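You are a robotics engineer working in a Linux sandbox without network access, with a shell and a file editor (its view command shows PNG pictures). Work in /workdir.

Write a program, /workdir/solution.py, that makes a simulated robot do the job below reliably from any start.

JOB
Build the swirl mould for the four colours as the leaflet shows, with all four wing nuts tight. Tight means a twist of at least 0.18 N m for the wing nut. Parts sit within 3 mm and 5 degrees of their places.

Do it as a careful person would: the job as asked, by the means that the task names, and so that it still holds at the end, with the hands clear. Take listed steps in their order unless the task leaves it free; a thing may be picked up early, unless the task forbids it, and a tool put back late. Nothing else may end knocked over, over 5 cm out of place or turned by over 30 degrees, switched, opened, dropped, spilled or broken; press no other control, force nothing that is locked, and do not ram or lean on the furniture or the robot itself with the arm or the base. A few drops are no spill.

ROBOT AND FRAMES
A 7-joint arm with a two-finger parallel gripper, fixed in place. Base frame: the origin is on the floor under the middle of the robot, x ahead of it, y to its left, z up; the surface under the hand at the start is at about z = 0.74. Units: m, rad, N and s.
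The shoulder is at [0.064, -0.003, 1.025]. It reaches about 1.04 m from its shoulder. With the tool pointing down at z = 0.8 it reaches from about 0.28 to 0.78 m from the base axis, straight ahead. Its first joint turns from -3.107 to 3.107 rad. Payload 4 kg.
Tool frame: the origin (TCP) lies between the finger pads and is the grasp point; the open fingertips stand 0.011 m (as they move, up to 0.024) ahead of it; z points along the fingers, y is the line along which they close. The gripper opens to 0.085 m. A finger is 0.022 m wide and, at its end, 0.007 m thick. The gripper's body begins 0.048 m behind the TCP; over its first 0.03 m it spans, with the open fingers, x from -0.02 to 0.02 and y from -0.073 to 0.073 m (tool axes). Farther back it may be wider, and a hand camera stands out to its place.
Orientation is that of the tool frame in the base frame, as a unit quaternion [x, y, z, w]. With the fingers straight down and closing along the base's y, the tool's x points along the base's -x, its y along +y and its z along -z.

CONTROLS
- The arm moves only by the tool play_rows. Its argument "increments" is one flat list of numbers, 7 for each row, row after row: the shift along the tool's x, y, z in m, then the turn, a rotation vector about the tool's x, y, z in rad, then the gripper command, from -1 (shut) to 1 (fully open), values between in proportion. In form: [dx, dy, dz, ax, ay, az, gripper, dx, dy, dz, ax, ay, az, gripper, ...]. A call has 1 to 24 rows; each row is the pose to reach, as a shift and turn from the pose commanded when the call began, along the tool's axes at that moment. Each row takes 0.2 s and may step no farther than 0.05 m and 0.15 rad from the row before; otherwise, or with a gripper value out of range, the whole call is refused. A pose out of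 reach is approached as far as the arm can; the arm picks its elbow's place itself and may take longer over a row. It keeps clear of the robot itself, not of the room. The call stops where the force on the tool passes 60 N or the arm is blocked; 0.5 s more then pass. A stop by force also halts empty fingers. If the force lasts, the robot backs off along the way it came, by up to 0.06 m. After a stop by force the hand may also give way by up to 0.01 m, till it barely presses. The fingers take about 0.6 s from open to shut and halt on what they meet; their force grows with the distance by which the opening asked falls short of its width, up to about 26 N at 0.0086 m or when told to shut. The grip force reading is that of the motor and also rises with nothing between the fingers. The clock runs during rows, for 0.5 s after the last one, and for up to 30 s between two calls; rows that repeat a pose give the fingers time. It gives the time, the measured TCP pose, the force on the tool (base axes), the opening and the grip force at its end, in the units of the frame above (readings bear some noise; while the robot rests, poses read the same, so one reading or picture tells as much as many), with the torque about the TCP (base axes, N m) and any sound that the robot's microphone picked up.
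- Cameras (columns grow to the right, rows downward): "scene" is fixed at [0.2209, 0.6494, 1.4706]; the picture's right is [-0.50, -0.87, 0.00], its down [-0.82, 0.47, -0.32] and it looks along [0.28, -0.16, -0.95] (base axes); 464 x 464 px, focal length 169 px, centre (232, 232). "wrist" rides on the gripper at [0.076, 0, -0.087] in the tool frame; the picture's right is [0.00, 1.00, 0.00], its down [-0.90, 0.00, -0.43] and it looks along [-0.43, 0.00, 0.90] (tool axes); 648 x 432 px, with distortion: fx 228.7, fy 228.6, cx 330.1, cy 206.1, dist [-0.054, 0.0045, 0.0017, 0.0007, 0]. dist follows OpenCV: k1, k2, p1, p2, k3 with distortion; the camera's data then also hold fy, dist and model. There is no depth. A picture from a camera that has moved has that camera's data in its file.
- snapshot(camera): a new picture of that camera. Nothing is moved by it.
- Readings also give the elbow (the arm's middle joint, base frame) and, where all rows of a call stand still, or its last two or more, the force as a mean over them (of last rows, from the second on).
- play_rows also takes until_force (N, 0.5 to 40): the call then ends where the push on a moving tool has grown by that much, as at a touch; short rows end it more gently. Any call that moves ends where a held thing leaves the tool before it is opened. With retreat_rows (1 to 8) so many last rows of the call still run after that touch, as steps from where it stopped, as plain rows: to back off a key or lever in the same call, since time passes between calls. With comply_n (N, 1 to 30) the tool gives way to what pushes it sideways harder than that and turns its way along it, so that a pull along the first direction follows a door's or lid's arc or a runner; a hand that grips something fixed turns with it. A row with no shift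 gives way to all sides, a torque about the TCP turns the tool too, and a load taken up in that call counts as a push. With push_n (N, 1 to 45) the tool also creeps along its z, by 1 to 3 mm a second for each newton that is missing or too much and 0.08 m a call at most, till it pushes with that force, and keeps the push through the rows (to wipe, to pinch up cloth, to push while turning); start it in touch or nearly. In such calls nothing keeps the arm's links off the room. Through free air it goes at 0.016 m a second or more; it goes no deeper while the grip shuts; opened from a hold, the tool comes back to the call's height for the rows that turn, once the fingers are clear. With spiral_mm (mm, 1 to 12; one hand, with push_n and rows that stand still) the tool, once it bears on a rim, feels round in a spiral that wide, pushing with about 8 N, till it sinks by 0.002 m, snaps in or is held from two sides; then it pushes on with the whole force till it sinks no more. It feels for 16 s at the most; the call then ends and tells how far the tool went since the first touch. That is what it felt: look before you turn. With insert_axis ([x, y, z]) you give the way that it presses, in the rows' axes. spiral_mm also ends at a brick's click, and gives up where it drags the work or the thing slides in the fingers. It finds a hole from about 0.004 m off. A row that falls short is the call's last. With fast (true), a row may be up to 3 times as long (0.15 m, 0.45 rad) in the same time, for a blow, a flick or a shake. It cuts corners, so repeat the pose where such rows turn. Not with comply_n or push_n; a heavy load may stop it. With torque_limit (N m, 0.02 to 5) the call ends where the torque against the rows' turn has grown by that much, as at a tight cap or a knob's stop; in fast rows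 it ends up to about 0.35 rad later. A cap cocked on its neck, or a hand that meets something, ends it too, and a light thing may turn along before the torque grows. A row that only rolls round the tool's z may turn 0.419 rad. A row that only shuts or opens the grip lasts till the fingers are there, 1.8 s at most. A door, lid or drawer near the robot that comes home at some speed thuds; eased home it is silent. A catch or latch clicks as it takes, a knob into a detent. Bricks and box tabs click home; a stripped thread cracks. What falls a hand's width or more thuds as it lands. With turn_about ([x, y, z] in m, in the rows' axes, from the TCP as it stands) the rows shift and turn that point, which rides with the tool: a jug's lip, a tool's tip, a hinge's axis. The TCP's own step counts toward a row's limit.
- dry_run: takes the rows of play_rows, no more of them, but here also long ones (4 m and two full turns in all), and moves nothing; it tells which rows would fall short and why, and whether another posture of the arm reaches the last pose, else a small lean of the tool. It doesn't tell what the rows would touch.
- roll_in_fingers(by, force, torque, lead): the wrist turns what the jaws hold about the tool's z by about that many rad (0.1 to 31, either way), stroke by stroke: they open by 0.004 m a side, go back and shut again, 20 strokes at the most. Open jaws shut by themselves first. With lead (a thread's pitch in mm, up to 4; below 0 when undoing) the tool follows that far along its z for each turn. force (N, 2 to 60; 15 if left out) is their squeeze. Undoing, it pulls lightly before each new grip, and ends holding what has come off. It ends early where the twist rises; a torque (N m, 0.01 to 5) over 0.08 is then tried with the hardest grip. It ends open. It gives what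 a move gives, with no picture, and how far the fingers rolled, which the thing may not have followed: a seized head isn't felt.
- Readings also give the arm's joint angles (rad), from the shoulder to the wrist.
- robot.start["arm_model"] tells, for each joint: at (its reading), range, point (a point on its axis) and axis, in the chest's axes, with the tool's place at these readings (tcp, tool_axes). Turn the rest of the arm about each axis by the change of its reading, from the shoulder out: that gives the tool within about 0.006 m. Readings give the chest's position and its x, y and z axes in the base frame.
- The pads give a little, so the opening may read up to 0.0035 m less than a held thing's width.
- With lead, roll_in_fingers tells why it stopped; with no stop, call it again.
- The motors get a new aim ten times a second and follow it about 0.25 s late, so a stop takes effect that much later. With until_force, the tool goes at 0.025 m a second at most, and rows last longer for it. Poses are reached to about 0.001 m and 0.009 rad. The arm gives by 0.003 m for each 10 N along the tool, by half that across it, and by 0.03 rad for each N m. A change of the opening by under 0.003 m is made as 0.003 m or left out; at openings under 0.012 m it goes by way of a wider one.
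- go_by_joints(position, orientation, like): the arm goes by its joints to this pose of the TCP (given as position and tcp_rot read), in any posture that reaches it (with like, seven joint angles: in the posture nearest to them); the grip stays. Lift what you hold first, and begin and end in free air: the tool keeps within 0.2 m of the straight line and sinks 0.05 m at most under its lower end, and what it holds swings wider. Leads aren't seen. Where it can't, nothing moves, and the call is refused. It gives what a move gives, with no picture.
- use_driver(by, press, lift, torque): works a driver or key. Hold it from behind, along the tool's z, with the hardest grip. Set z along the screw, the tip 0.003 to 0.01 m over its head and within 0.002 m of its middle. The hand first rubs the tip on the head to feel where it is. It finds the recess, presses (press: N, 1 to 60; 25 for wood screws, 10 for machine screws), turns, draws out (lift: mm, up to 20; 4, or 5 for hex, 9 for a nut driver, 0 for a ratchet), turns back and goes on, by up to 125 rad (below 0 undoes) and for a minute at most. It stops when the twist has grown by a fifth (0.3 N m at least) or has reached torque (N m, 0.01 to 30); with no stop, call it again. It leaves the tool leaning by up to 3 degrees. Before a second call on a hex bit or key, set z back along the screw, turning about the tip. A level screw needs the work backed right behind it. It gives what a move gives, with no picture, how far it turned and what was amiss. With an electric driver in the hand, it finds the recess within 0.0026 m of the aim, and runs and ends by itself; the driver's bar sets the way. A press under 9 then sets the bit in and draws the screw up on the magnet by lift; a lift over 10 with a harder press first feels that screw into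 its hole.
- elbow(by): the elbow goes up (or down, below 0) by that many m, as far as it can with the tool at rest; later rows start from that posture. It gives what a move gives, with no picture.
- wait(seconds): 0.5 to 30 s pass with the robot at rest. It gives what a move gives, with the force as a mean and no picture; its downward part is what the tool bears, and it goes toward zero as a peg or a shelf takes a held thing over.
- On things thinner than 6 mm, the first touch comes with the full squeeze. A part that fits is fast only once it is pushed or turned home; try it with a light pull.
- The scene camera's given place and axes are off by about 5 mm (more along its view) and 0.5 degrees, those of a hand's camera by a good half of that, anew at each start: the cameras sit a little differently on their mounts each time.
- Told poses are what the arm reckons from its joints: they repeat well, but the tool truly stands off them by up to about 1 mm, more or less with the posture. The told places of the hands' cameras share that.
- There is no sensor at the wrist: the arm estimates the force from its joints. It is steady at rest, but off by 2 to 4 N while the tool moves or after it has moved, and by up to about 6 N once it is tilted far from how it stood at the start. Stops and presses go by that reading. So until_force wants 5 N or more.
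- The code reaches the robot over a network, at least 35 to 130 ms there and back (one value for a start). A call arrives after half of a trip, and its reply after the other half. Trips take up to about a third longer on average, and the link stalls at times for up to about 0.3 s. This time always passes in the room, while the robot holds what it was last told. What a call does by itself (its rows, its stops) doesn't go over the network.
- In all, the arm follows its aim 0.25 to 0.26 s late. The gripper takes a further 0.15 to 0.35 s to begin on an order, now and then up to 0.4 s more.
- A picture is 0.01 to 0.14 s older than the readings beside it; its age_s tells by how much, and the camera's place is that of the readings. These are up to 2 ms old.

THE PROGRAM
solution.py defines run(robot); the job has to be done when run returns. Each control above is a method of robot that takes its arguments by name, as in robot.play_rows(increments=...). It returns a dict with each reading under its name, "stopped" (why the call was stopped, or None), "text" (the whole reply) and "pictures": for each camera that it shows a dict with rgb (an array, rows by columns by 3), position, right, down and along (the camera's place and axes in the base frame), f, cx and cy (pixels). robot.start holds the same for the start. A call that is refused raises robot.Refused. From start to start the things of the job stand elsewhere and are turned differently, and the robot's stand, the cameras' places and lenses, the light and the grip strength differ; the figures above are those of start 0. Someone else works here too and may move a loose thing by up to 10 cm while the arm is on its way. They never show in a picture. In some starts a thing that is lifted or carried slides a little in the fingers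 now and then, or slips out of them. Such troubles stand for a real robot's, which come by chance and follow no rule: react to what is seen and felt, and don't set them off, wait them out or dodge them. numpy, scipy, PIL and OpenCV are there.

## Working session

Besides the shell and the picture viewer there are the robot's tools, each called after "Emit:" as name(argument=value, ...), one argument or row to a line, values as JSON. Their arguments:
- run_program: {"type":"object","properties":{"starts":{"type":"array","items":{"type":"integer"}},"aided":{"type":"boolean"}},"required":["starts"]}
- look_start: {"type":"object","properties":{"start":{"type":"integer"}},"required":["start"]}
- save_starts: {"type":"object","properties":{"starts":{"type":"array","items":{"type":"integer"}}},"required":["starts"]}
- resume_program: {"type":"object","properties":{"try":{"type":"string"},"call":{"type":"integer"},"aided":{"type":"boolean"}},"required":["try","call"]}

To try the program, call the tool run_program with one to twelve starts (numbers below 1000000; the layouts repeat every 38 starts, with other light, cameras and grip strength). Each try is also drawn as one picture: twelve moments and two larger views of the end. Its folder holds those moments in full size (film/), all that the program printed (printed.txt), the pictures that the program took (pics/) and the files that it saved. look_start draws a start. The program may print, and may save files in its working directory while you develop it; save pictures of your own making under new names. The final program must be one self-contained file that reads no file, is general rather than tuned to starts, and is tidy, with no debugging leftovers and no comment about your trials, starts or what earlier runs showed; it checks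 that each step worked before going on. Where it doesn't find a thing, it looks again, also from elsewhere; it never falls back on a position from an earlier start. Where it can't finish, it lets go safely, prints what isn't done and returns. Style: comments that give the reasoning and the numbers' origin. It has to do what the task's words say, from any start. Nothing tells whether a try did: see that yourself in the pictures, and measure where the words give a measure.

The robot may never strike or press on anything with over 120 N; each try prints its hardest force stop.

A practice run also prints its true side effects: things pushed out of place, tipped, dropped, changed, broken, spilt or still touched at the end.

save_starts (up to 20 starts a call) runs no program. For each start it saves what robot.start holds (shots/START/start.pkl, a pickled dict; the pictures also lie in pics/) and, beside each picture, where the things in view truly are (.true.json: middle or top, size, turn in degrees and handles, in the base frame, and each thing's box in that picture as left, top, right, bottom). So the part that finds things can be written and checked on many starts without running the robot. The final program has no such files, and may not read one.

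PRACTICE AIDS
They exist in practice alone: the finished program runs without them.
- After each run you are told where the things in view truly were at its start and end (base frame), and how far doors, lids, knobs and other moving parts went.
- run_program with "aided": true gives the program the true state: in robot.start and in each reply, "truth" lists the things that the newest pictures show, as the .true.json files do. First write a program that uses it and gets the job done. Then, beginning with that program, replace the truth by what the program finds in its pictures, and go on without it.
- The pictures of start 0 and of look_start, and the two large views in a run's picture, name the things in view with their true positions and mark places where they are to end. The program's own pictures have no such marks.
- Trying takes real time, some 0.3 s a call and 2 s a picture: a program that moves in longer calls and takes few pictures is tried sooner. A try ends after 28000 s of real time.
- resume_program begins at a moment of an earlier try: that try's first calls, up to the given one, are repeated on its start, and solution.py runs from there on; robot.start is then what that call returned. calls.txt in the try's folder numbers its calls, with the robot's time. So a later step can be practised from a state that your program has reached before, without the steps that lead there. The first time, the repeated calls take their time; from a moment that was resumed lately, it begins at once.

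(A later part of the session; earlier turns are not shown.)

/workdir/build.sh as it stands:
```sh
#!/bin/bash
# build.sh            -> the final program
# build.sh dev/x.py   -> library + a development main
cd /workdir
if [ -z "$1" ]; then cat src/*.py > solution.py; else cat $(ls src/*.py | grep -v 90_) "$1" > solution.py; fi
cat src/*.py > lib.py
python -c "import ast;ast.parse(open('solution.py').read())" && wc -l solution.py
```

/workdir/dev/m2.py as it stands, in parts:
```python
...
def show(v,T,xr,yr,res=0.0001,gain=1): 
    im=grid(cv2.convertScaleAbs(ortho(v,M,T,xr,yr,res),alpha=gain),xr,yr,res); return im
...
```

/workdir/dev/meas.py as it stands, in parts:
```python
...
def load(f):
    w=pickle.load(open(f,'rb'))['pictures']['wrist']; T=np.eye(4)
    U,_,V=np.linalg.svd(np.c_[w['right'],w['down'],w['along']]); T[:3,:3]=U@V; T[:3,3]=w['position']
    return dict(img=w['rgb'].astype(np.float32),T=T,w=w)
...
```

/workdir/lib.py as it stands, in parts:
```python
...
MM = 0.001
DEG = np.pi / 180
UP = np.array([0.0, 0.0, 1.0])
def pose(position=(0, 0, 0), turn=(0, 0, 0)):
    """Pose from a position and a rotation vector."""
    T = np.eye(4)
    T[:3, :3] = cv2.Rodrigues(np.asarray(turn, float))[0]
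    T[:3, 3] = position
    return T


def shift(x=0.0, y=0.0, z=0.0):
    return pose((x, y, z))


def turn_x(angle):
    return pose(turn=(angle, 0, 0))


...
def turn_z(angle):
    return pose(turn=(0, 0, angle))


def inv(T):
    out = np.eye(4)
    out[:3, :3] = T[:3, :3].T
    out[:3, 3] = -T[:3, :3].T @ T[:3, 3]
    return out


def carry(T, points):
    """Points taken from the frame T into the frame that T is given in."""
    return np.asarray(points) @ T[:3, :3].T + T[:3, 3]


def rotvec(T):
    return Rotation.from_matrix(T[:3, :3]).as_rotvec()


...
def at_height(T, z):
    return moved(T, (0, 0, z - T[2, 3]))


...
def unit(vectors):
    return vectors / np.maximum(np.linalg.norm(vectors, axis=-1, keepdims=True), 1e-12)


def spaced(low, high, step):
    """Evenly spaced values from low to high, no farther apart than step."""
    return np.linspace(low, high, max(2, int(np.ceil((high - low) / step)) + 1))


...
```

```bash
cd /workdir; sed -i 's/^        print(np.round(to_polar.*$//' dev/collect.py; mkdir -p data; for i in $(seq 0 11); do cp runs/010_start$i/survey.pkl data/s$i.pkl; done; cat > dev/show.py <<'EOF'
import cv2,numpy as np,os
def sheet(ims,out,cols,sc=1,labels=None):
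    """ims: RGB"""
    if os.path.exists(out): os.remove(out)
    ims=[np.clip(i,0,255).astype(np.uint8) for i in ims]; ims=[np.dstack([i]*3) if i.ndim==2 else i[:,:,::-1] for i in ims]
    ims=[cv2.resize(i,None,fx=sc,fy=sc,interpolation=cv2.INTER_AREA if sc<1 else cv2.INTER_CUBIC) for i in ims]
    h=max(i.shape[0] for i in ims); w=max(i.shape[1] for i in ims)
    ims=[np.ascontiguousarray(np.pad(i,((0,h-i.shape[0]),(0,w-i.shape[1]),(0,0)))) for i in ims]
    for i,l in zip(ims,labels or []): cv2.putText(i,str(l),(4,h-6),0,0.5,(0,255,255),1)
    while len(ims)%cols: ims.append(ims[0]*0)
    cv2.imwrite(out,np.vstack([np.hstack(ims[i:i+cols]) for i in range(0,len(ims),cols)]))
EOF
python -c "
import pickle,sys; sys.path.insert(0,'dev')
from show import *
d=pickle.load(open('data/s2.pkl','rb'))
sheet([x['pic']['rgb'] for x in d['data']],'v/a.png',3,0.9)
for t in d['truth']:
    if 'board' in t['name'] or 'leaf' in t['name'] or 'cloth' in t['name']: print(t)
for i in range(12):
    d=pickle.load(open(f'data/s{i}.pkl','rb')); import collections; print(i,dict(collections.Counter(t['name'].split()[-1] for t in d['truth'])))
"
```

```text
{'name': 'divider board', 'centre': [0.623, 0.078, 0.753], 'size': [0.25, 0.3, 0.026], 'yaw': -45.0, 'tilt': 0, 'foot_top_z': [0.74, 0.766]}
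{'name': 'swirl mould leaflet', 'centre': [0.654, 0.471, 0.873], 'size': [0.42, 0.193, 0.265], 'yaw': -43.0, 'tilt': 0, 'foot_top_z': [0.74, 1.005]}
{'name': 'mould wall board', 'centre': [0.171, 0.509, 0.756], 'size': [0.25, 0.3, 0.033], 'yaw': -42.0, 'tilt': 0, 'foot_top_z': [0.74, 0.773]}
0 {'base': 1, 'pin': 2, 'wall': 2, 'end': 2, 'divider': 3, 'comb': 1, 'bar': 2, 'nut': 4, 'board': 2, 'leaflet': 1}
1 {'base': 1, 'pin': 2, 'wall': 2, 'end': 2, 'divider': 3, 'comb': 1, 'bar': 2, 'nut': 4}
2 {'base': 1, 'wall': 2, 'end': 2, 'divider': 3, 'comb': 1, 'bar': 2, 'nut': 4, 'board': 2, 'leaflet': 1, 'pin': 2}
3 {'base': 1, 'pin': 2, 'wall': 2, 'end': 2, 'divider': 3, 'comb': 1, 'bar': 2, 'nut': 4, 'board': 2, 'leaflet': 1}
4 {'base': 1, 'pin': 2, 'wall': 2, 'end': 2, 'divider': 3, 'comb': 1, 'bar': 2, 'nut': 4, 'board': 2, 'leaflet': 1}
5 {'base': 1, 'pin': 2, 'wall': 2, 'end': 2, 'divider': 3, 'comb': 1, 'bar': 2, 'nut': 4, 'board': 2, 'leaflet': 1}
6 {'base': 1, 'pin': 2, 'wall': 2, 'end': 2, 'divider': 3, 'comb': 1, 'bar': 2, 'nut': 4, 'board': 2, 'leaflet': 1}
7 {'base': 1, 'pin': 2, 'wall': 2, 'end': 2, 'divider': 3, 'comb': 1, 'bar': 2, 'nut': 4, 'board': 1}
8 {'base': 1, 'pin': 2, 'wall': 2, 'end': 2, 'divider': 3, 'comb': 1, 'bar': 2, 'nut': 4, 'board': 2, 'leaflet': 1}
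9 {'base': 1, 'pin': 2, 'wall': 2, 'end': 2, 'divider': 3, 'comb': 1, 'bar': 2, 'nut': 4, 'board': 2, 'leaflet': 1}
10 {'base': 1, 'wall': 2, 'end': 2, 'divider': 3, 'bar': 2, 'nut': 4, 'board': 2, 'leaflet': 1, 'pin': 2, 'comb': 1}
11 {'base': 1, 'pin': 2, 'wall': 2, 'end': 2, 'divider': 3, 'comb': 1, 'bar': 2, 'nut': 4, 'board': 2}
```

View /workdir/v/a.png

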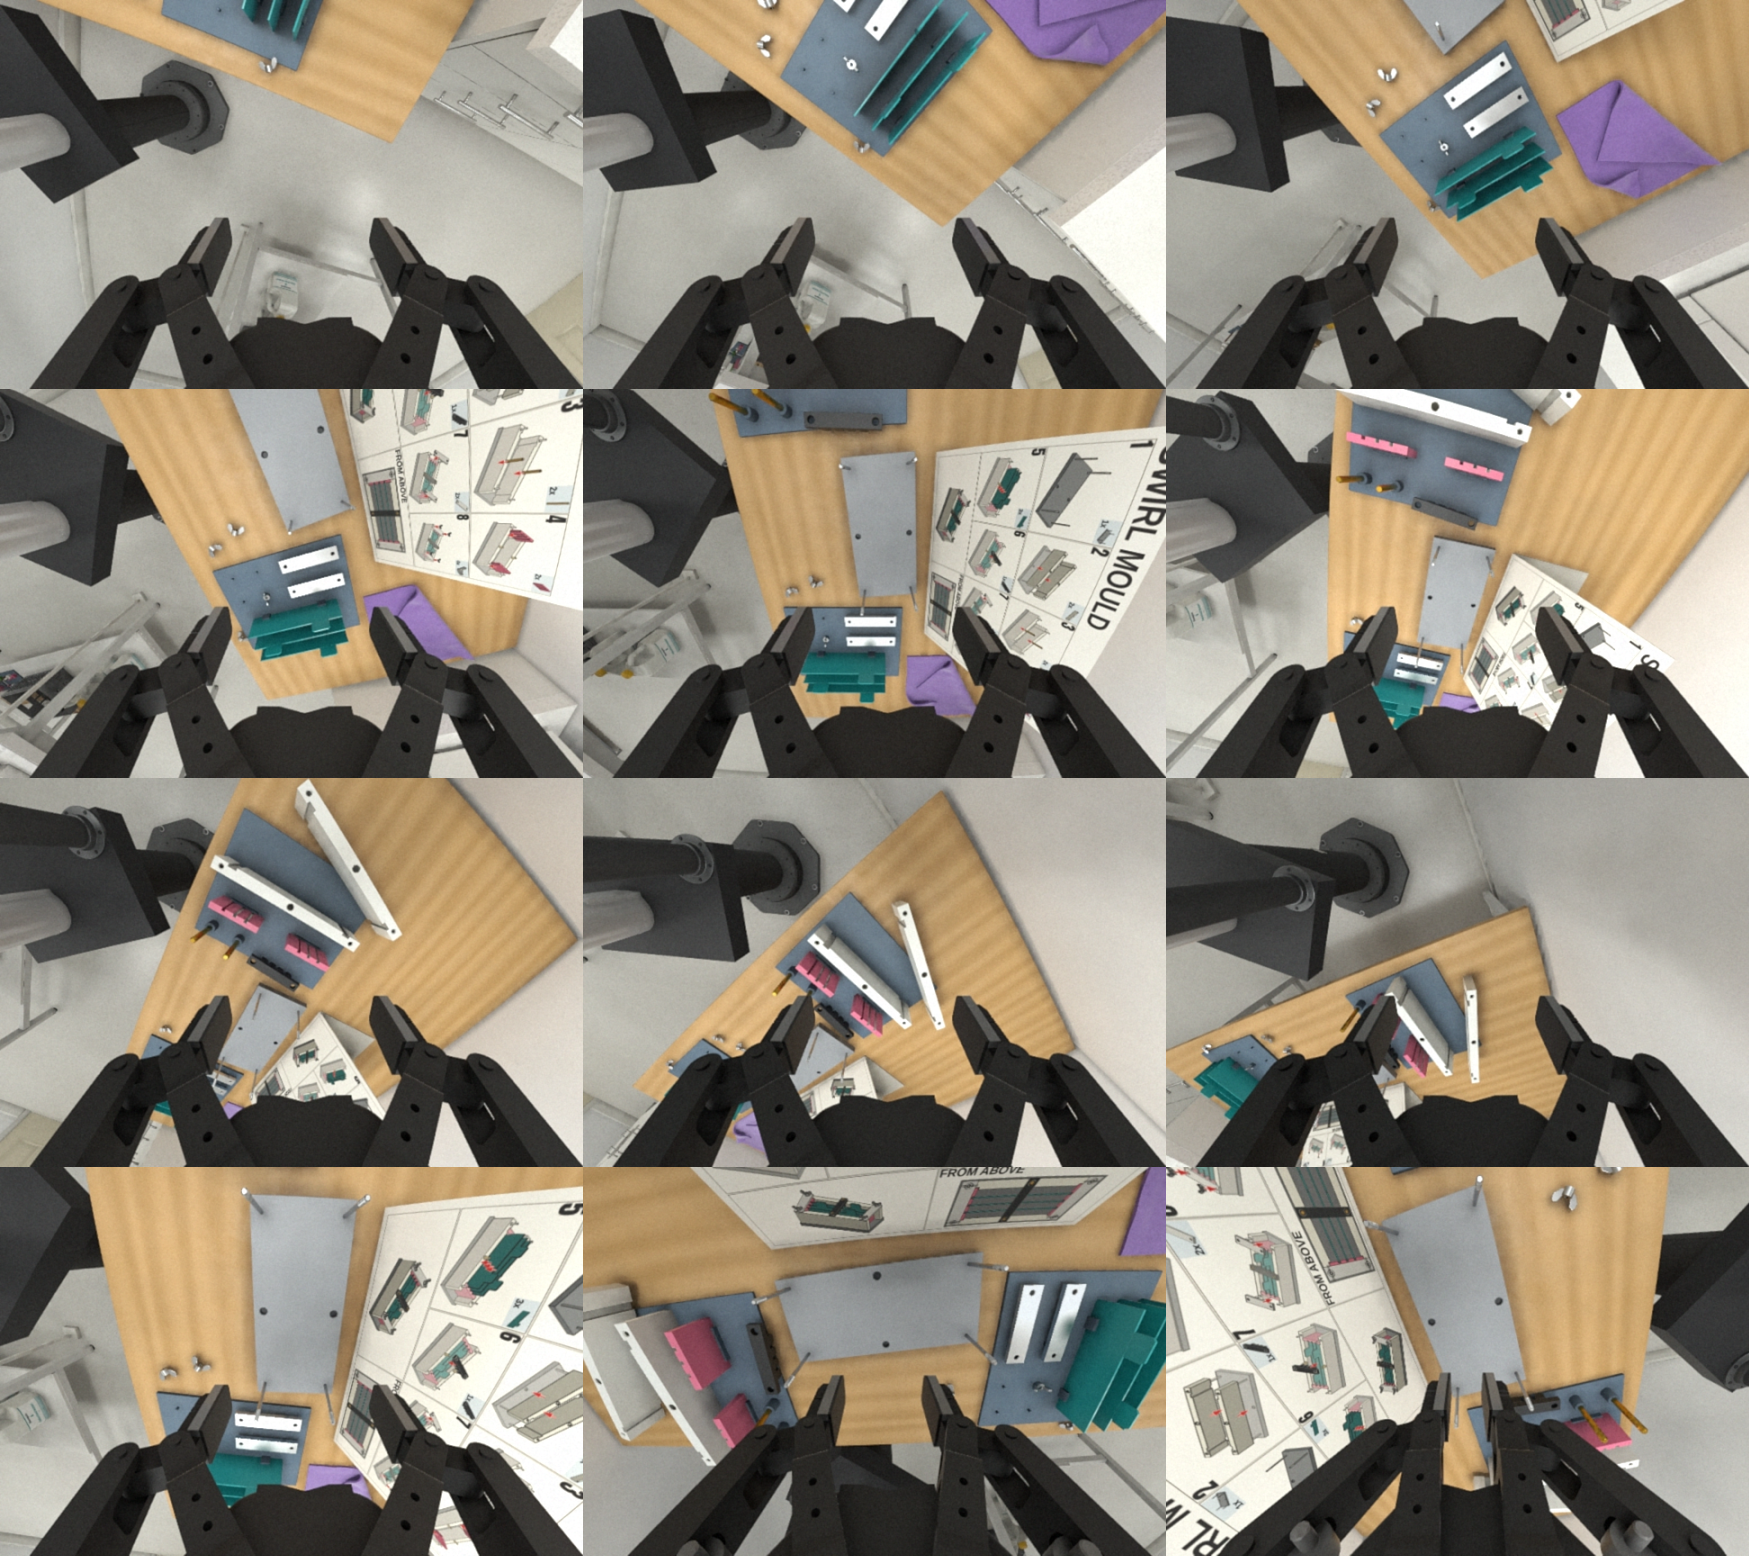

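```bash
cd /workdir; cat > src/30_shapes.py <<'EOF'
# ---------------------------------------------------------------------------
# Shapes. Sizes are written in mm, as measured on the parts in close pictures.
# A set of boxes is an array k x 5 x 3: three axes, the centre and the half sizes.
# ---------------------------------------------------------------------------

TABLE = 0.74
NO_BOXES = np.zeros((0, 5, 3))


def box(x, y, z):
    """One box from its spans along the three axes, in mm."""
    low, high = np.sort([x, y, z]).T * MM
    return np.vstack([np.eye(3), (low + high) / 2, (high - low) / 2])[None]


def placed(boxes, T):
    out = boxes.copy()
    out[:, :4] = boxes[:, :4] @ T[:3, :3].T
    out[:, 3] += T[:3, 3]
    return out


def corners(boxes):
    signs = np.array(list(itertools.product((-1, 1), repeat=3)))
    return (boxes[:, None, 3] + (signs * boxes[:, None, 4]) @ boxes[:, :3]).reshape(-1, 3)


def clearance(A, B, most=0.03):
    """Least gap between two sets of boxes by separating axes, counted up to most. Below 0 they overlap."""
    offset = B[None, :, 3] - A[:, None, 3]
    radii = np.linalg.norm(A[:, 4], axis=1)
    outside = np.abs(np.einsum("abk,bik->abi", offset, B[:, :3])) - B[None, :, 4]
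    i, j = np.nonzero(outside.max(2) - radii[:, None] < most)
    if not len(i):
        return most
    a, b = A[i], B[j]
    across = np.cross(a[:, :3, None], b[:, None, :3]).reshape(-1, 9, 3)
    across = np.where(np.linalg.norm(across, axis=2, keepdims=True) > 1e-3, unit(across), a[:, :1])
    axes = np.concatenate([a[:, :3], b[:, :3], across], axis=1)
    spans = sum((np.abs(axes @ c[:, :3].transpose(0, 2, 1)) * c[:, None, 4]).sum(2) for c in (a, b))
    return min(most, (np.abs((axes * offset[i, j, None]).sum(2)) - spans).max(1).min())


def hidden(points, eye, boxes):
    """Which points have a box between them and the eye."""
    if not len(points) or not len(boxes):
        return np.zeros(len(points), bool)
    start = np.einsum("kij,kj->ki", boxes[:, :3], eye - boxes[:, 3])[..., None].astype(np.float32)
    way = (boxes[:, :3] @ (points - eye).T).astype(np.float32) + 1e-9
    half = (boxes[:, 4, :, None] - 0.2 * MM).astype(np.float32)
    one, other = (-half - start) / way, (half - start) / way
    enter, leave = np.minimum(one, other).max(1), np.maximum(one, other).min(1)
    return ((enter < leave) & (enter < 1) & (leave > 0)).any(0)


class Shape:
    """A rigid thing: boxes that enclose it, and samples of its edges and faces to find it by.

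    Its origin lies under its middle as it stands in the mould, with x along its length.
    """

    def __init__(self, name, tint, step):
        self.name, self.tint, self.step = name, tint, step
        self.boxes = NO_BOXES
        self.edges = np.zeros((0, 4, 3))  # point, tangent, and the normals of the two faces that meet there
        self.radii = np.zeros(0)  # not 0 for a rod's outline, which lies that far to the side of the point
        self.faces = np.zeros((0, 2, 3))  # point and normal

    def add_edges(self, points, tangent, one, other, radius=0.0):
        rows = np.stack(np.broadcast_arrays(np.asarray(points) * MM, tangent, one, other), axis=1)
        self.edges = np.vstack([self.edges, rows])
        self.radii = np.append(self.radii, np.full(len(rows), radius * MM))

    def add_line(self, start, end, one, other, radius=0.0):
        count = max(1, round(np.linalg.norm(end - start) / self.step))
        self.add_edges(start + np.outer((np.arange(count) + 0.5) / count, end - start), unit(end - start),
                       one, other, radius)

    def block(self, x, y, z, seen=True):
        """A box. Where it is to be seen, its faces are sampled for their colour."""
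        new = box(x, y, z)
        self.boxes = np.vstack([self.boxes, new])
        if seen:
            centre, half = new[0, 3:]
            counts = np.ceil(half / MM / self.step).astype(int)
            ticks = [h * ((2 * np.arange(n) + 1) / n - 1) for h, n in zip(half, counts)]
            for axis, side in itertools.product(range(3), (-1, 1)):
                grid = itertools.product(*ticks[:axis], [side * half[axis]], *ticks[axis + 1:])
                self.faces = np.vstack([self.faces, [(centre + p, side * np.eye(3)[axis]) for p in grid]])
        return self

    def prism(self, outline, span, on_edge=False):
        """Edges of an outline, given anticlockwise in (x, y) and drawn along z; on_edge: in (x, z), along y."""
        frame = np.array([[1, 0, 0], [0, 0, 1], [0, -1, 0]]) if on_edge else np.eye(3)
        flat = np.array(outline, float) @ frame[:2]
        sides = unit(np.roll(flat, -1, 0) - flat)
        normals = np.cross(sides, frame[2])
        low, high = np.outer(span, frame[2])
        for i, (start, end) in enumerate(zip(flat, np.roll(flat, -1, 0))):
            self.add_line(start + low, end + low, normals[i], -frame[2])
            self.add_line(start + high, end + high, normals[i], frame[2])
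            if sides[i - 1] @ normals[i] > 0.8:  # a sharp outer corner
                self.add_line(start + low, start + high, normals[i - 1], normals[i])
        return self

    def ring(self, x, y, z, diameter, facing, hole=True):
        """The rim of a hole or of a rod's end, in a face that looks up (1) or down (-1)."""
        angles = np.linspace(0, 2 * np.pi, 10, endpoint=False)
        out = np.c_[np.cos(angles), np.sin(angles), 0 * angles]
        self.add_edges((x, y, z) + out * diameter / 2, np.cross(UP, out), facing * UP, facing * UP if hole else out)
        return self

    def bore(self, x, y, z, diameter):
        return self.ring(x, y, z[0], diameter, -1).ring(x, y, z[1], diameter, 1)

    def rod(self, x, y, z, diameter, seen=True):
        radius = diameter / 2
        for side in (-1, 1):
            self.add_line(np.array([x, y, z[0]], float), np.array([x, y, z[1]], float), UP, UP, side * radius)
        if seen:
            self.faces = np.vstack([self.faces, [(np.array([x, y, h]) * MM, 0 * UP) for h in spaced(*z, self.step)]])
        return self.block((x - radius, x + radius), (y - radius, y + radius), z, seen=False)

    def slab(self, length, width, z, notches=()):
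        """A centred block with notches (middle, width, depth) in its +y side."""
        x, y = length / 2, width / 2
        outline = [(-x, -y), (x, -y), (x, y)]
        for middle, wide, deep in sorted(notches, reverse=True):
            outline += [(middle + wide / 2, y), (middle + wide / 2, y - deep),
                        (middle - wide / 2, y - deep), (middle - wide / 2, y)]
        return self.block((-x, x), (-y, y), z).prism(outline + [(-x, y)], z)


def mirrored(outline):
    return [(-x, z) for x, z in reversed(outline)]


PLATE, WALL_HEIGHT, STUD_TOP = 18, 70, 112
STUD_X, ROW_Y, END_X, PITCH = 126, 52, 110, 21
STUDS = list(itertools.product((-STUD_X, STUD_X), (-ROW_Y, ROW_Y)))

BASE = Shape("base", "grey", 8).slab(290, 132, (0, PLATE)).ring(0, ROW_Y, PLATE, 11, 1).ring(0, -ROW_Y, PLATE, 11, 1)
for stud in STUDS:
    BASE.rod(*stud, (PLATE, 87), 5, seen=False).rod(*stud, (87, STUD_TOP), 6, seen=False)
    BASE.ring(*stud, STUD_TOP, 4.5, 1, hole=False)

WALL = Shape("wall", "white", 6).slab(282, 20, (0, WALL_HEIGHT), [(-END_X, 14.6, 5), (END_X, 14.6, 5)])
WALL.bore(-STUD_X, 0, (0, WALL_HEIGHT), 8).bore(STUD_X, 0, (0, WALL_HEIGHT), 8).bore(0, 0, (0, WALL_HEIGHT), 12)

PIN = Shape("pin", "brass", 4).rod(0, 0, (0, 100), 10).ring(0, 0, 100, 10, 1, hole=False).ring(0, 0, 0, 10, -1, hole=False)

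END = Shape("end", "pink", 4).slab(92, 12, (0, WALL_HEIGHT), [(x, 5.5, 5) for x in (-PITCH, 0, PITCH)])

TAB_X = 58
DIVIDER = Shape("divider", "teal", 5).block((-108, 108), (-1.5, 1.5), (0, 70)).block((39, 77), (-1.5, 1.5), (70, 96))
DIVIDER.prism([(-108, 0), (108, 0), (108, 70), (77, 70), (77, 92), (73, 96), (43, 96), (39, 92), (39, 70), (-108, 70)],
              (-1.5, 1.5), on_edge=True)

COMB = Shape("comb", "black", 4).slab(126, 22, (17, 28)).bore(-ROW_Y, 0, (17, 28), 11.6).bore(ROW_Y, 0, (17, 28), 11.6)
for tooth in np.array([-1.5, -0.5, 0.5, 1.5]) * PITCH:
    COMB.block((tooth - 8.25, tooth + 8.25), (-11, 11), (0, 17))
    COMB.prism([(tooth + x, z) for x, z in [(-8.25, 17), (-8.25, 4), (-5, 0), (5, 0), (8.25, 4), (8.25, 17)]],
               (-11, 11), on_edge=True)

BAR = Shape("bar", "steel", 4).slab(126, 30, (0, 8)).bore(-ROW_Y, 0, (0, 8), 8).bore(ROW_Y, 0, (0, 8), 8)

WING = [(7, 3.5), (11, 5), (17.3, 13), (17.3, 17.5), (14.5, 20.8), (9.5, 19), (6.3, 11)]
NUT = Shape("nut", "steel", 2).rod(0, 0, (0, 10.3), 14.6).bore(0, 0, (0, 10.3), 6)
NUT.ring(0, 0, 0, 14.6, -1, hole=False).ring(0, 0, 10.3, 14.6, 1, hole=False)
for side, wing in ((1, WING), (-1, mirrored(WING))):
    NUT.block((8 * side, 17.3 * side), (-1.5, 1.5), (10, 20)).prism(wing, (-1.5, 1.5), on_edge=True)

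# The parts come on two boards, whose holders stand in the fingers' way.
BOARD_TOP = 8
BOARD = Shape("board", "slate", 10).slab(250, 300, (0, BOARD_TOP))
WALL_BOARD = Shape("wall board", "slate", 10).slab(250, 300, (0, BOARD_TOP))
for y in (-115, -55):
    WALL_BOARD.block((86, 104), (y - 9, y + 9), (8, 33), seen=False)
for y in (-75, 75):
    WALL_BOARD.block((23, 47), (y - 30, y + 30), (8, 18), seen=False)
DIVIDER_BOARD = Shape("divider board", "slate", 10).slab(250, 300, (0, BOARD_TOP))
for x, y in itertools.product((27, 65, 103), (-72, 72)):
    DIVIDER_BOARD.block((x - 9, x + 9), (y - 10, y + 10), (8, 26), seen=False)
for x in (-95, -30):
    DIVIDER_BOARD.block((x - 10, x + 10), (30, 110), (8, 16), seen=False)
    for y in (-110, -50):
        DIVIDER_BOARD.block((x - 2, x + 2), (y - 2, y + 2), (8, 18), seen=False)

# The leaflet's sheet, drawn flat with its lower edge on the x axis.
LEAFLET = Shape("leaflet", "paper", 15).block((-210, 210), (0, 320), (-4, 0))
LEAFLET.prism([(-210, 0), (210, 0), (210, 320), (-210, 320)], (-0.1, 0))


def fingertip(opening):
    """How far the tips stand ahead of the TCP: 11 mm when open, then more as the 57.5 mm links swing in."""
    return 0.011 + np.sqrt(0.0575**2 - (opening / 2 - 0.0057) ** 2) - 0.0441


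def fingers(opening):
    """Boxes of both fingers in the tool frame: pad's end, pad's back, knuckle and links."""
    inner, tip = opening / 2 / MM, fingertip(opening) / MM
    return np.vstack([box((-half, half), (side * near, side * far), span) for side in (-1, 1)
                      for half, near, far, span in [(11, inner, inner + 7.5, (tip - 10, tip)),
                                                    (11, inner, inner + 14, (tip - 37, tip - 10)),
                                                    (20, inner, inner + 32, (tip - 57, tip - 37)),
                                                    (20, 5, max(inner + 32, 68), (-95, tip - 57))]])


# Behind the fingers: the gripper's body with its plug, the wrist with its own camera housing, the hand camera.
BODY = np.vstack([box((-38, 38), (-43, 43), (-150, -68)), box((-56, -28), (-30, 30), (-125, -80)),
                  box((-46, 46), (-46, 46), (-360, -150)), box((38, 85), (-65, 65), (-185, -140))])
CAMERA = box((30, 105), (-35, 35), (-122, -78))


def hand(opening):
    return np.vstack([fingers(opening), BODY, CAMERA])


EOF
cat > src/40_vision.py <<'EOF'
# ---------------------------------------------------------------------------
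# Seeing: pictures from the hand camera, and the fit of a shape's edges to them.
# ---------------------------------------------------------------------------


def sample(image, pixels, how=cv2.INTER_LINEAR):
    """Values of an image at a two-dimensional array of (column, row) pairs."""
    return cv2.remap(image, pixels.astype(np.float32), None, how, borderMode=cv2.BORDER_REPLICATE)


class Picture:
    def __init__(self, data, opening, told_mount, mount):
        self.rgb = np.asarray(data["rgb"], np.float32)
        self.focal = np.array([data["f"], data.get("fy", data["f"])])
        self.centre = np.array([data["cx"], data["cy"]]) - 0.5  # told from the first pixel's corner
        self.distortion = data.get("dist", np.zeros(5))
        self.opening = opening
        self.tool = camera_place(data) @ inv(told_mount)
        self.hand = placed(np.vstack([fingers(opening), BODY]), self.tool)
        self.set_mount(mount)

    def set_mount(self, mount):
        self.place = self.tool @ mount
        self.eye = self.place[:3, 3]

    def project(self, points):
        """Pixels of points in the base frame. Points behind or far beside the camera land off the picture."""
        local = (points - self.eye) @ self.place[:3, :3]
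        x, y = np.moveaxis(np.clip(local[..., :2] / np.maximum(local[..., 2:], 1e-3), -2.2, 2.2), -1, 0)
        k1, k2, p1, p2 = self.distortion[:4]
        square = x * x + y * y
        radial = 1 + square * (k1 + k2 * square)
        bent = np.stack([x * radial + 2 * p1 * x * y + p2 * (square + 2 * x * x),
                         y * radial + 2 * p2 * x * y + p1 * (square + 2 * y * y)], axis=-1)
        return bent * self.focal + self.centre

    def inside(self, pixels, margin=3):
        rows, columns = self.rgb.shape[:2]
        return np.all((pixels > margin) & (pixels < (columns - 1 - margin, rows - 1 - margin)), axis=-1)


def camera_place(data):
    axes = np.c_[data["right"], data["down"], data["along"]]
    return pose(data["position"], Rotation.from_matrix(axes).as_rotvec())


def seen_edges(shape, T, picture, others, hand_hides=True):
    """Points and tangents, in the shape's frame, of the edges that the picture should show."""
    points, tangents, one, other = shape.edges.transpose(1, 0, 2)
    sight = unit(carry(inv(T), picture.eye) - points)
    sideways = np.cross(tangents, sight)
    points = points + shape.radii[:, None] * unit(sideways)
    # A face seen at under 3 degrees, or an edge seen end on, gives no line of its own.
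    keep = (np.maximum((one * sight).sum(1), (other * sight).sum(1)) > 0.05) | (shape.radii != 0)
    keep &= (np.linalg.norm(sideways, axis=1) > 0.2) & picture.inside(picture.project(carry(T, points)))
    boxes = np.vstack([placed(shape.boxes, T), others, picture.hand if hand_hides else NO_BOXES])
    lifted = points + sight * (np.abs(shape.radii) + 1.5 * MM)[:, None]
    keep[keep] = ~hidden(carry(T, lifted[keep]), picture.eye, boxes)
    return points[keep], tangents[keep]


PROFILE_STEP = 0.25  # px


class Trace:
    """One picture's contrast across a shape's edges, and how each edge moves as the shape does."""

    def __init__(self, picture, points, tangents, frame, reach):
        self.pixels = picture.project(points)
        along = unit(picture.project(points + 0.1 * MM * tangents) - self.pixels)
        self.across = along[:, ::-1] * (1, -1)
        moves = picture.project(points + 0.1 * MM * np.eye(3)[:, None]) - self.pixels
        self.pull = (moves * self.across).sum(2).T / (0.1 * MM)
        self.points = points
        self.rates = self.rates_in(frame)
        self.offsets = np.arange(-reach, reach + 1e-6, PROFILE_STEP)
        taps = np.arange(-reach - 0.5, reach + 0.5 + 1e-6, PROFILE_STEP)
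        line = self.pixels[:, None] + taps[:, None] * self.across[:, None]
        profile = sum(sample(picture.rgb, line + k * along[:, None], cv2.INTER_CUBIC) for k in (-1, 0, 1)) / 3
        change = np.linalg.norm(profile[:, 4:] - profile[:, :-4], axis=2)
        # Contrast is taken against the brightness, so that dark parts count too.
        self.contrast = change / (profile[:, 2:-2].mean(2) + 40)
        self.change = change

    def rates_in(self, frame):
        """Pixels that each edge moves for a shift along, or a turn about, the axes of a frame."""
        axes = frame[:3, :3]
        return np.hstack([self.pull @ axes, np.cross(self.points - frame[:3, 3], self.pull) @ axes])

    def peaks(self):
        """Offset of the edge nearest to each sample, in px, and its contrast."""
        rows = np.arange(len(self.change))
        last = len(self.offsets) - 2
        at = np.argmax(self.change * np.exp(-0.5 * (self.offsets / self.offsets[-1]) ** 2), axis=1).clip(1, last)
        for _ in range(3):
            at = (at + np.argmax(self.change[rows[:, None], at[:, None] + (-1, 0, 1)], axis=1) - 1).clip(1, last)
        before, top, after = self.change[rows[:, None], at[:, None] + (-1, 0, 1)].T
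        fine = np.clip(0.5 * (before - after) / np.minimum(before - 2 * top + after, -1e-6), -1, 1)
        return self.offsets[at] + PROFILE_STEP * fine, self.contrast[rows, at] * (top >= np.maximum(before, after))


Fit = namedtuple("Fit", "pose support count")
FAINT = 0.09  # contrast of an edge that is just told from the grain


def weighed(offsets, contrast, reach):
    """Weight of each measured edge: faint ones and those far from the model count little."""
    return contrast**2 / (contrast**2 + FAINT**2) / (1 + (offsets / (0.3 * reach)) ** 2)


def fit(shape, T, pictures, others, spread, axes=np.eye(4), search=6):
    """Lays the shape's edges on the pictures, starting from the pose T.

    spread holds how far T may be off: three shifts and three turns about the shape's middle, along
    the given axes. A search over that range, up to `search` px, picks the right lines; least squares
    then settles on them. support is the share of the expected edges that were found in place.
    """
    spread = np.asarray(spread, float)
    frame = axes.copy()
    frame[:3, 3] = carry(T, corners(shape.boxes).mean(0))
    seen = [(picture, *seen_edges(shape, T, picture, others)) for picture in pictures]
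    seen = [entry for entry in seen if len(entry[1]) >= 6]
    if not seen:
        return Fit(T, 0.0, 0)

    def posed(change):
        return frame @ pose(change[:3], change[3:]) @ inv(frame) @ T

    def traces(change, reach):
        now = posed(change)
        return [Trace(picture, carry(now, points), tangents @ now[:3, :3].T, frame, reach)
                for picture, points, tangents in seen]

    change = best_change(traces(np.zeros(6), search), spread) if search else np.zeros(6)
    for reach in (2.5, 1.75, 1.5, 1.5):
        lines = traces(change, reach)
        rates = np.vstack([line.rates for line in lines]) * spread
        offsets, contrast = np.hstack([line.peaks() for line in lines])
        weighted = rates.T * weighed(offsets, contrast, reach)
        change = change + spread * np.linalg.solve(weighted @ rates + np.eye(6), weighted @ offsets - change / spread)
    return Fit(posed(change), np.mean((np.abs(offsets) < 0.8) & (contrast > FAINT)), len(offsets))


def best_change(lines, spread):
    """The change of pose, within the spread, that brings most contrast under the edges."""
    rates = np.vstack([line.rates for line in lines])
    contrast = np.vstack([line.contrast for line in lines])
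    some = slice(None, None, len(rates) // 500 + 1)
    rates, merit = rates[some], (contrast / (contrast + 2 * FAINT))[some]
    merit[:, [0, -1]] = 0
    rows, middle = np.arange(len(rates)), merit.shape[1] // 2
    random = np.random.default_rng(0)
    best = np.zeros((1, 6))
    for scale in (1.0, 0.4, 0.15):
        trials = np.vstack([best, best[random.integers(len(best), size=1200)] + scale * random.normal(size=(1200, 6))])
        at = np.rint((trials * spread) @ rates.T / PROFILE_STEP + middle).astype(int).clip(0, 2 * middle)
        best = trials[np.argsort(0.002 * (trials**2).sum(1) - merit[rows, at].mean(1))[:12]]
    return best[0] * spread


EOF
cat > dev/data.py <<'EOF'
import sys,pickle; sys.path.insert(0,'/workdir'); sys.path.insert(0,'/workdir/dev')
from lib import *
import lib
from show import sheet
np.set_printoptions(suppress=True,linewidth=200,precision=3)
KIND={'mould base':BASE,'brass pin':PIN,'long mould wall':WALL,'slotted mould end':END,'divider':DIVIDER,'spacer comb':COMB,'clamp bar':BAR,'wing nut':NUT,'divider board':DIVIDER_BOARD,'mould wall board':WALL_BOARD,'swirl mould leaflet':LEAFLET}
def true_pose(t):
    s=KIND[t['name']]; T=pose(t['centre'],(0,0,t['yaw']*DEG))
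    if s is BAR: T=T@turn_z(np.pi/2)
    if s is LEAFLET: return at_height(T,0.74)@shift(0,-0.0965,0.003)@turn_x(55*DEG)
    if t['tilt']>45: T=T@turn_x(np.pi/2)
    return T@shift(z=-t['size'][2]/2)
def tcp_of(r): return pose(r['position'],Rotation.from_quat(r['tcp_rot']).as_rotvec())
def load(i):
    d=pickle.load(open(f'/workdir/data/s{i}.pkl','rb'))
    M=inv(tcp_of(d['start']))@camera_place(d['start']['pictures']['wrist'])
    pics=[Picture(x['pic'],x['reply']['opening'],M,M) for x in d['data']]
    th=[(KIND[t['name']],true_pose(t),t) for t in d['truth'] if t['name'] in KIND]
    return pics,th,M,d
def draw(pic,items,others=None,sc=2,col=(255,255,0)):
    im=cv2.resize(pic.rgb,None,fx=sc,fy=sc,interpolation=cv2.INTER_CUBIC).clip(0,255).astype(np.uint8)
    for k,it in enumerate(items):
        s,T=it[:2]
        o=np.vstack([NO_BOXES]+[placed(x[0].boxes,x[1]) for j,x in enumerate(items) if j!=k])
        P,_=seen_edges(s,T,pic,o)
        for u in (pic.project(carry(T,P))+0.5)*sc-0.5: cv2.circle(im,(int(u[0]*16),int(u[1]*16)),12,col,-1,cv2.LINE_AA,4)
    return im
def wire(im,pic,boxes,sc=2,col=(255,0,0)):
    for b in boxes:
        c=corners(b[None])
        for i,j in itertools.combinations(range(8),2):
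            if bin(i^j).count('1')==1:
                u=(pic.project(np.linspace(c[i],c[j],6))+0.5)*sc-0.5
                if pic.inside(u/sc,-100).all(): cv2.polylines(im,[(u*16).astype(np.int32)],False,col,1,cv2.LINE_AA,4)
    return im
EOF
./build.sh dev/collect.py; cat > dev/t1.py <<'EOF'
from data import *
import time
pics,th,M,d=load(0)
print(M)
out=[]
t0=time.time()
for k,(s,T,t) in enumerate(th):
    o=np.vstack([placed(x[0].boxes,x[1]) for j,x in enumerate(th) if j!=k])
    f=fit(s,T,pics[:9],o,[.003,.003,.002,.03,.03,.03])
    e=inv(T)@f.pose
    print(s.name,(f.pose[:3,3]-T[:3,3])*1000,rotvec(e)/DEG,round(f.support,2),f.count)
    out.append((s,f.pose))
print(time.time()-t0)
ims=[wire(draw(pics[i],out),pics[i],np.vstack([pics[i].hand[:8]]+[placed(s.boxes[1:],T) for s,T in out if 'board' in s.name])) for i in (2,6,4,10)]
sheet(ims,'v/a.png',2,0.75)
EOF
python dev/t1.py
```

```text
623 solution.py
[[ 0.001 -0.902 -0.433  0.077]
 [ 1.     0.     0.002 -0.001]
 [-0.001 -0.433  0.902 -0.086]
 [ 0.     0.     0.     1.   ]]
base [ 2.798  2.623 -4.666] [-0.646  0.331  0.089] 0.86 1183
pin [ 0.866  0.826 -1.686] [-0.107 -0.346  0.008] 0.77 114
pin [ 0.262  2.255 -0.413] [-0.602  1.165 -0.006] 0.7 148
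wall [ 2.373 -0.486 -4.471] [-5.476 -2.643 -0.559] 0.92 599
wall [ 0.769  3.246 -6.593] [ 0.314 -0.218  0.262] 0.87 913
end [ 1.323  1.864 -6.631] [ 0.083 -0.286 -0.005] 0.79 633
end [ 2.078  2.53  -6.064] [ 0.004 -0.397 -0.051] 0.71 673
divider [ 3.436  1.56  -5.303] [ 0.215 -0.27   0.137] 0.74 571
divider [ 3.261  1.524 -4.508] [0.057 0.6   0.293] 0.83 444
divider [ 3.923  2.285 -5.094] [-2.102 -0.381 -0.193] 0.7 481
comb [ 2.611  1.805 -5.36 ] [0.948 0.877 0.618] 0.74 673
bar [ 3.199  1.428 -5.932] [-1.73  -0.399  0.106] 0.9 642
bar [ 3.427  1.355 -5.605] [-1.483 -0.334  0.12 ] 0.79 535
nut [ 2.61   0.476 -5.23 ] [ 0.698 -0.045  0.121] 0.8 517
nut [ 3.067  0.686 -4.243] [ 0.411  0.439 -0.024] 0.85 352
nut [ 2.411  0.758 -4.431] [ 0.752  0.03  -0.084] 0.83 322
divider board [ 2.842  1.412 -5.658] [ 0.53  -0.01   0.156] 0.85 531
nut [ 2.666  1.224 -4.423] [ 0.064 -0.221 -0.227] 0.86 385
wall board [ 0.79   2.219 -5.347] [0.185 0.955 0.07 ] 0.85 437
leaflet [ 3.231  2.785 -3.148] [ 1.654 -0.365  0.576] 0.81 178
1.0409138202667236
```

View /workdir/v/a.png

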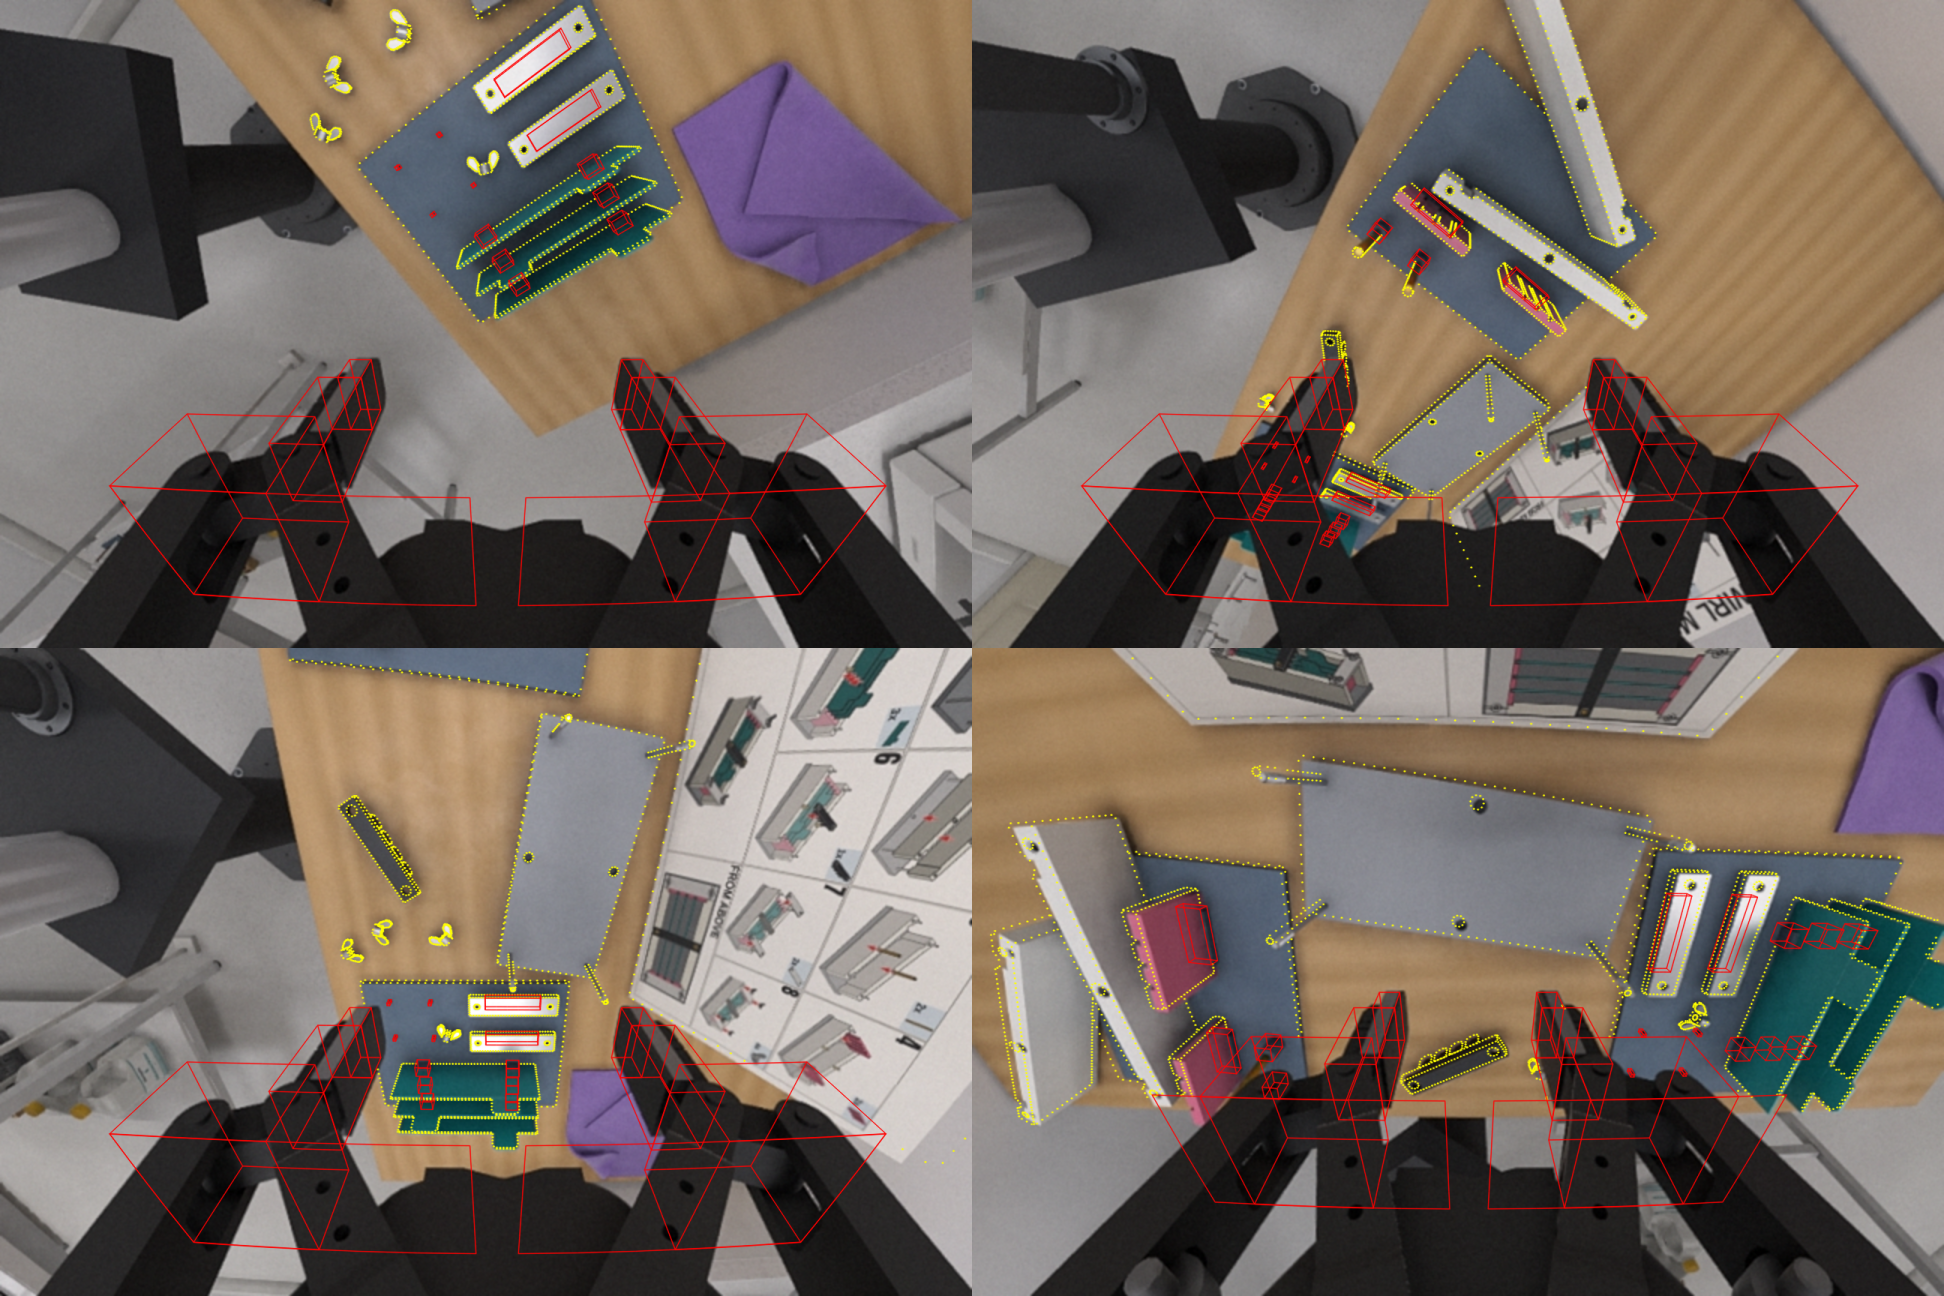

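```bash
cd /workdir; cat > dev/t2.py <<'EOF'
from data import *
for i in range(12):
    pics,th,M,d=load(i)
    Ms=[inv(tcp_of(x['reply']))@camera_place(x['pic']) for x in d['data']]
    t=np.array([m[:3,3] for m in Ms])*1000; r=np.array([rotvec(inv(M)@m) for m in Ms])/DEG
    print(i,M[:3,3]*1000,t.mean(0),t.std(0),r.mean(0),r.std(0))
ims=[]
for i in (0,2,5):
    pics,th,M,d=load(i)
    ims+=[np.sqrt(p.rgb[225:335,200:460]/255)*330 for p in pics[9:12]]
sheet(ims,'v/a.png',3,2.5)
EOF
python dev/t2.py
```

```text
0 [ 76.6  -0.6 -85.9] [ 76.287  -0.266 -86.028] [0.419 0.361 0.158] [ 0.161  0.034 -0.069] [0.113 0.073 0.072]
1 [ 76.4   0.2 -86. ] [ 76.493   0.085 -85.938] [0.358 0.295 0.257] [0.04  0.022 0.022] [0.08  0.038 0.058]
2 [ 76.6     0.253 -86.3  ] [ 76.594   0.177 -85.98 ] [0.26  0.239 0.245] [ 0.11   0.061 -0.022] [0.045 0.056 0.054]
3 [ 76.7   0.1 -86.2] [ 76.396  -0.136 -86.179] [0.249 0.276 0.305] [-0.034  0.02  -0.014] [0.099 0.055 0.049]
4 [ 76.9   0.1 -86. ] [ 76.463  -0.141 -86.098] [0.323 0.289 0.32 ] [ 0.077  0.004 -0.024] [0.082 0.04  0.035]
5 [ 76.5   0.3 -85.7] [ 76.578  -0.126 -86.019] [0.298 0.295 0.181] [0.179 0.116 0.037] [0.095 0.056 0.07 ]
6 [ 76.2   0.3 -86.2] [ 76.426   0.101 -86.172] [0.188 0.249 0.239] [-0.032  0.142  0.007] [0.102 0.112 0.085]
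7 [ 76.3   0.9 -86.1] [ 76.473   0.245 -86.081] [0.382 0.239 0.183] [-0.048 -0.006 -0.04 ] [0.092 0.077 0.041]
8 [ 75.968  -0.266 -84.349] [ 75.565  -0.186 -84.365] [0.314 0.271 0.147] [0.183 0.037 0.018] [0.069 0.065 0.03 ]
9 [ 76.4  -0.3 -86. ] [ 76.477  -0.202 -86.217] [0.226 0.158 0.194] [-0.03   0.002 -0.028] [0.071 0.075 0.057]
10 [ 76.4    -0.427 -86.301] [ 76.179  -0.151 -86.102] [0.396 0.316 0.19 ] [0.019 0.027 0.024] [0.057 0.034 0.054]
11 [ 76.5   0.6 -86.1] [ 76.794   0.031 -86.133] [0.334 0.241 0.224] [ 0.035 -0.014  0.004] [0.08  0.048 0.06 ]
```

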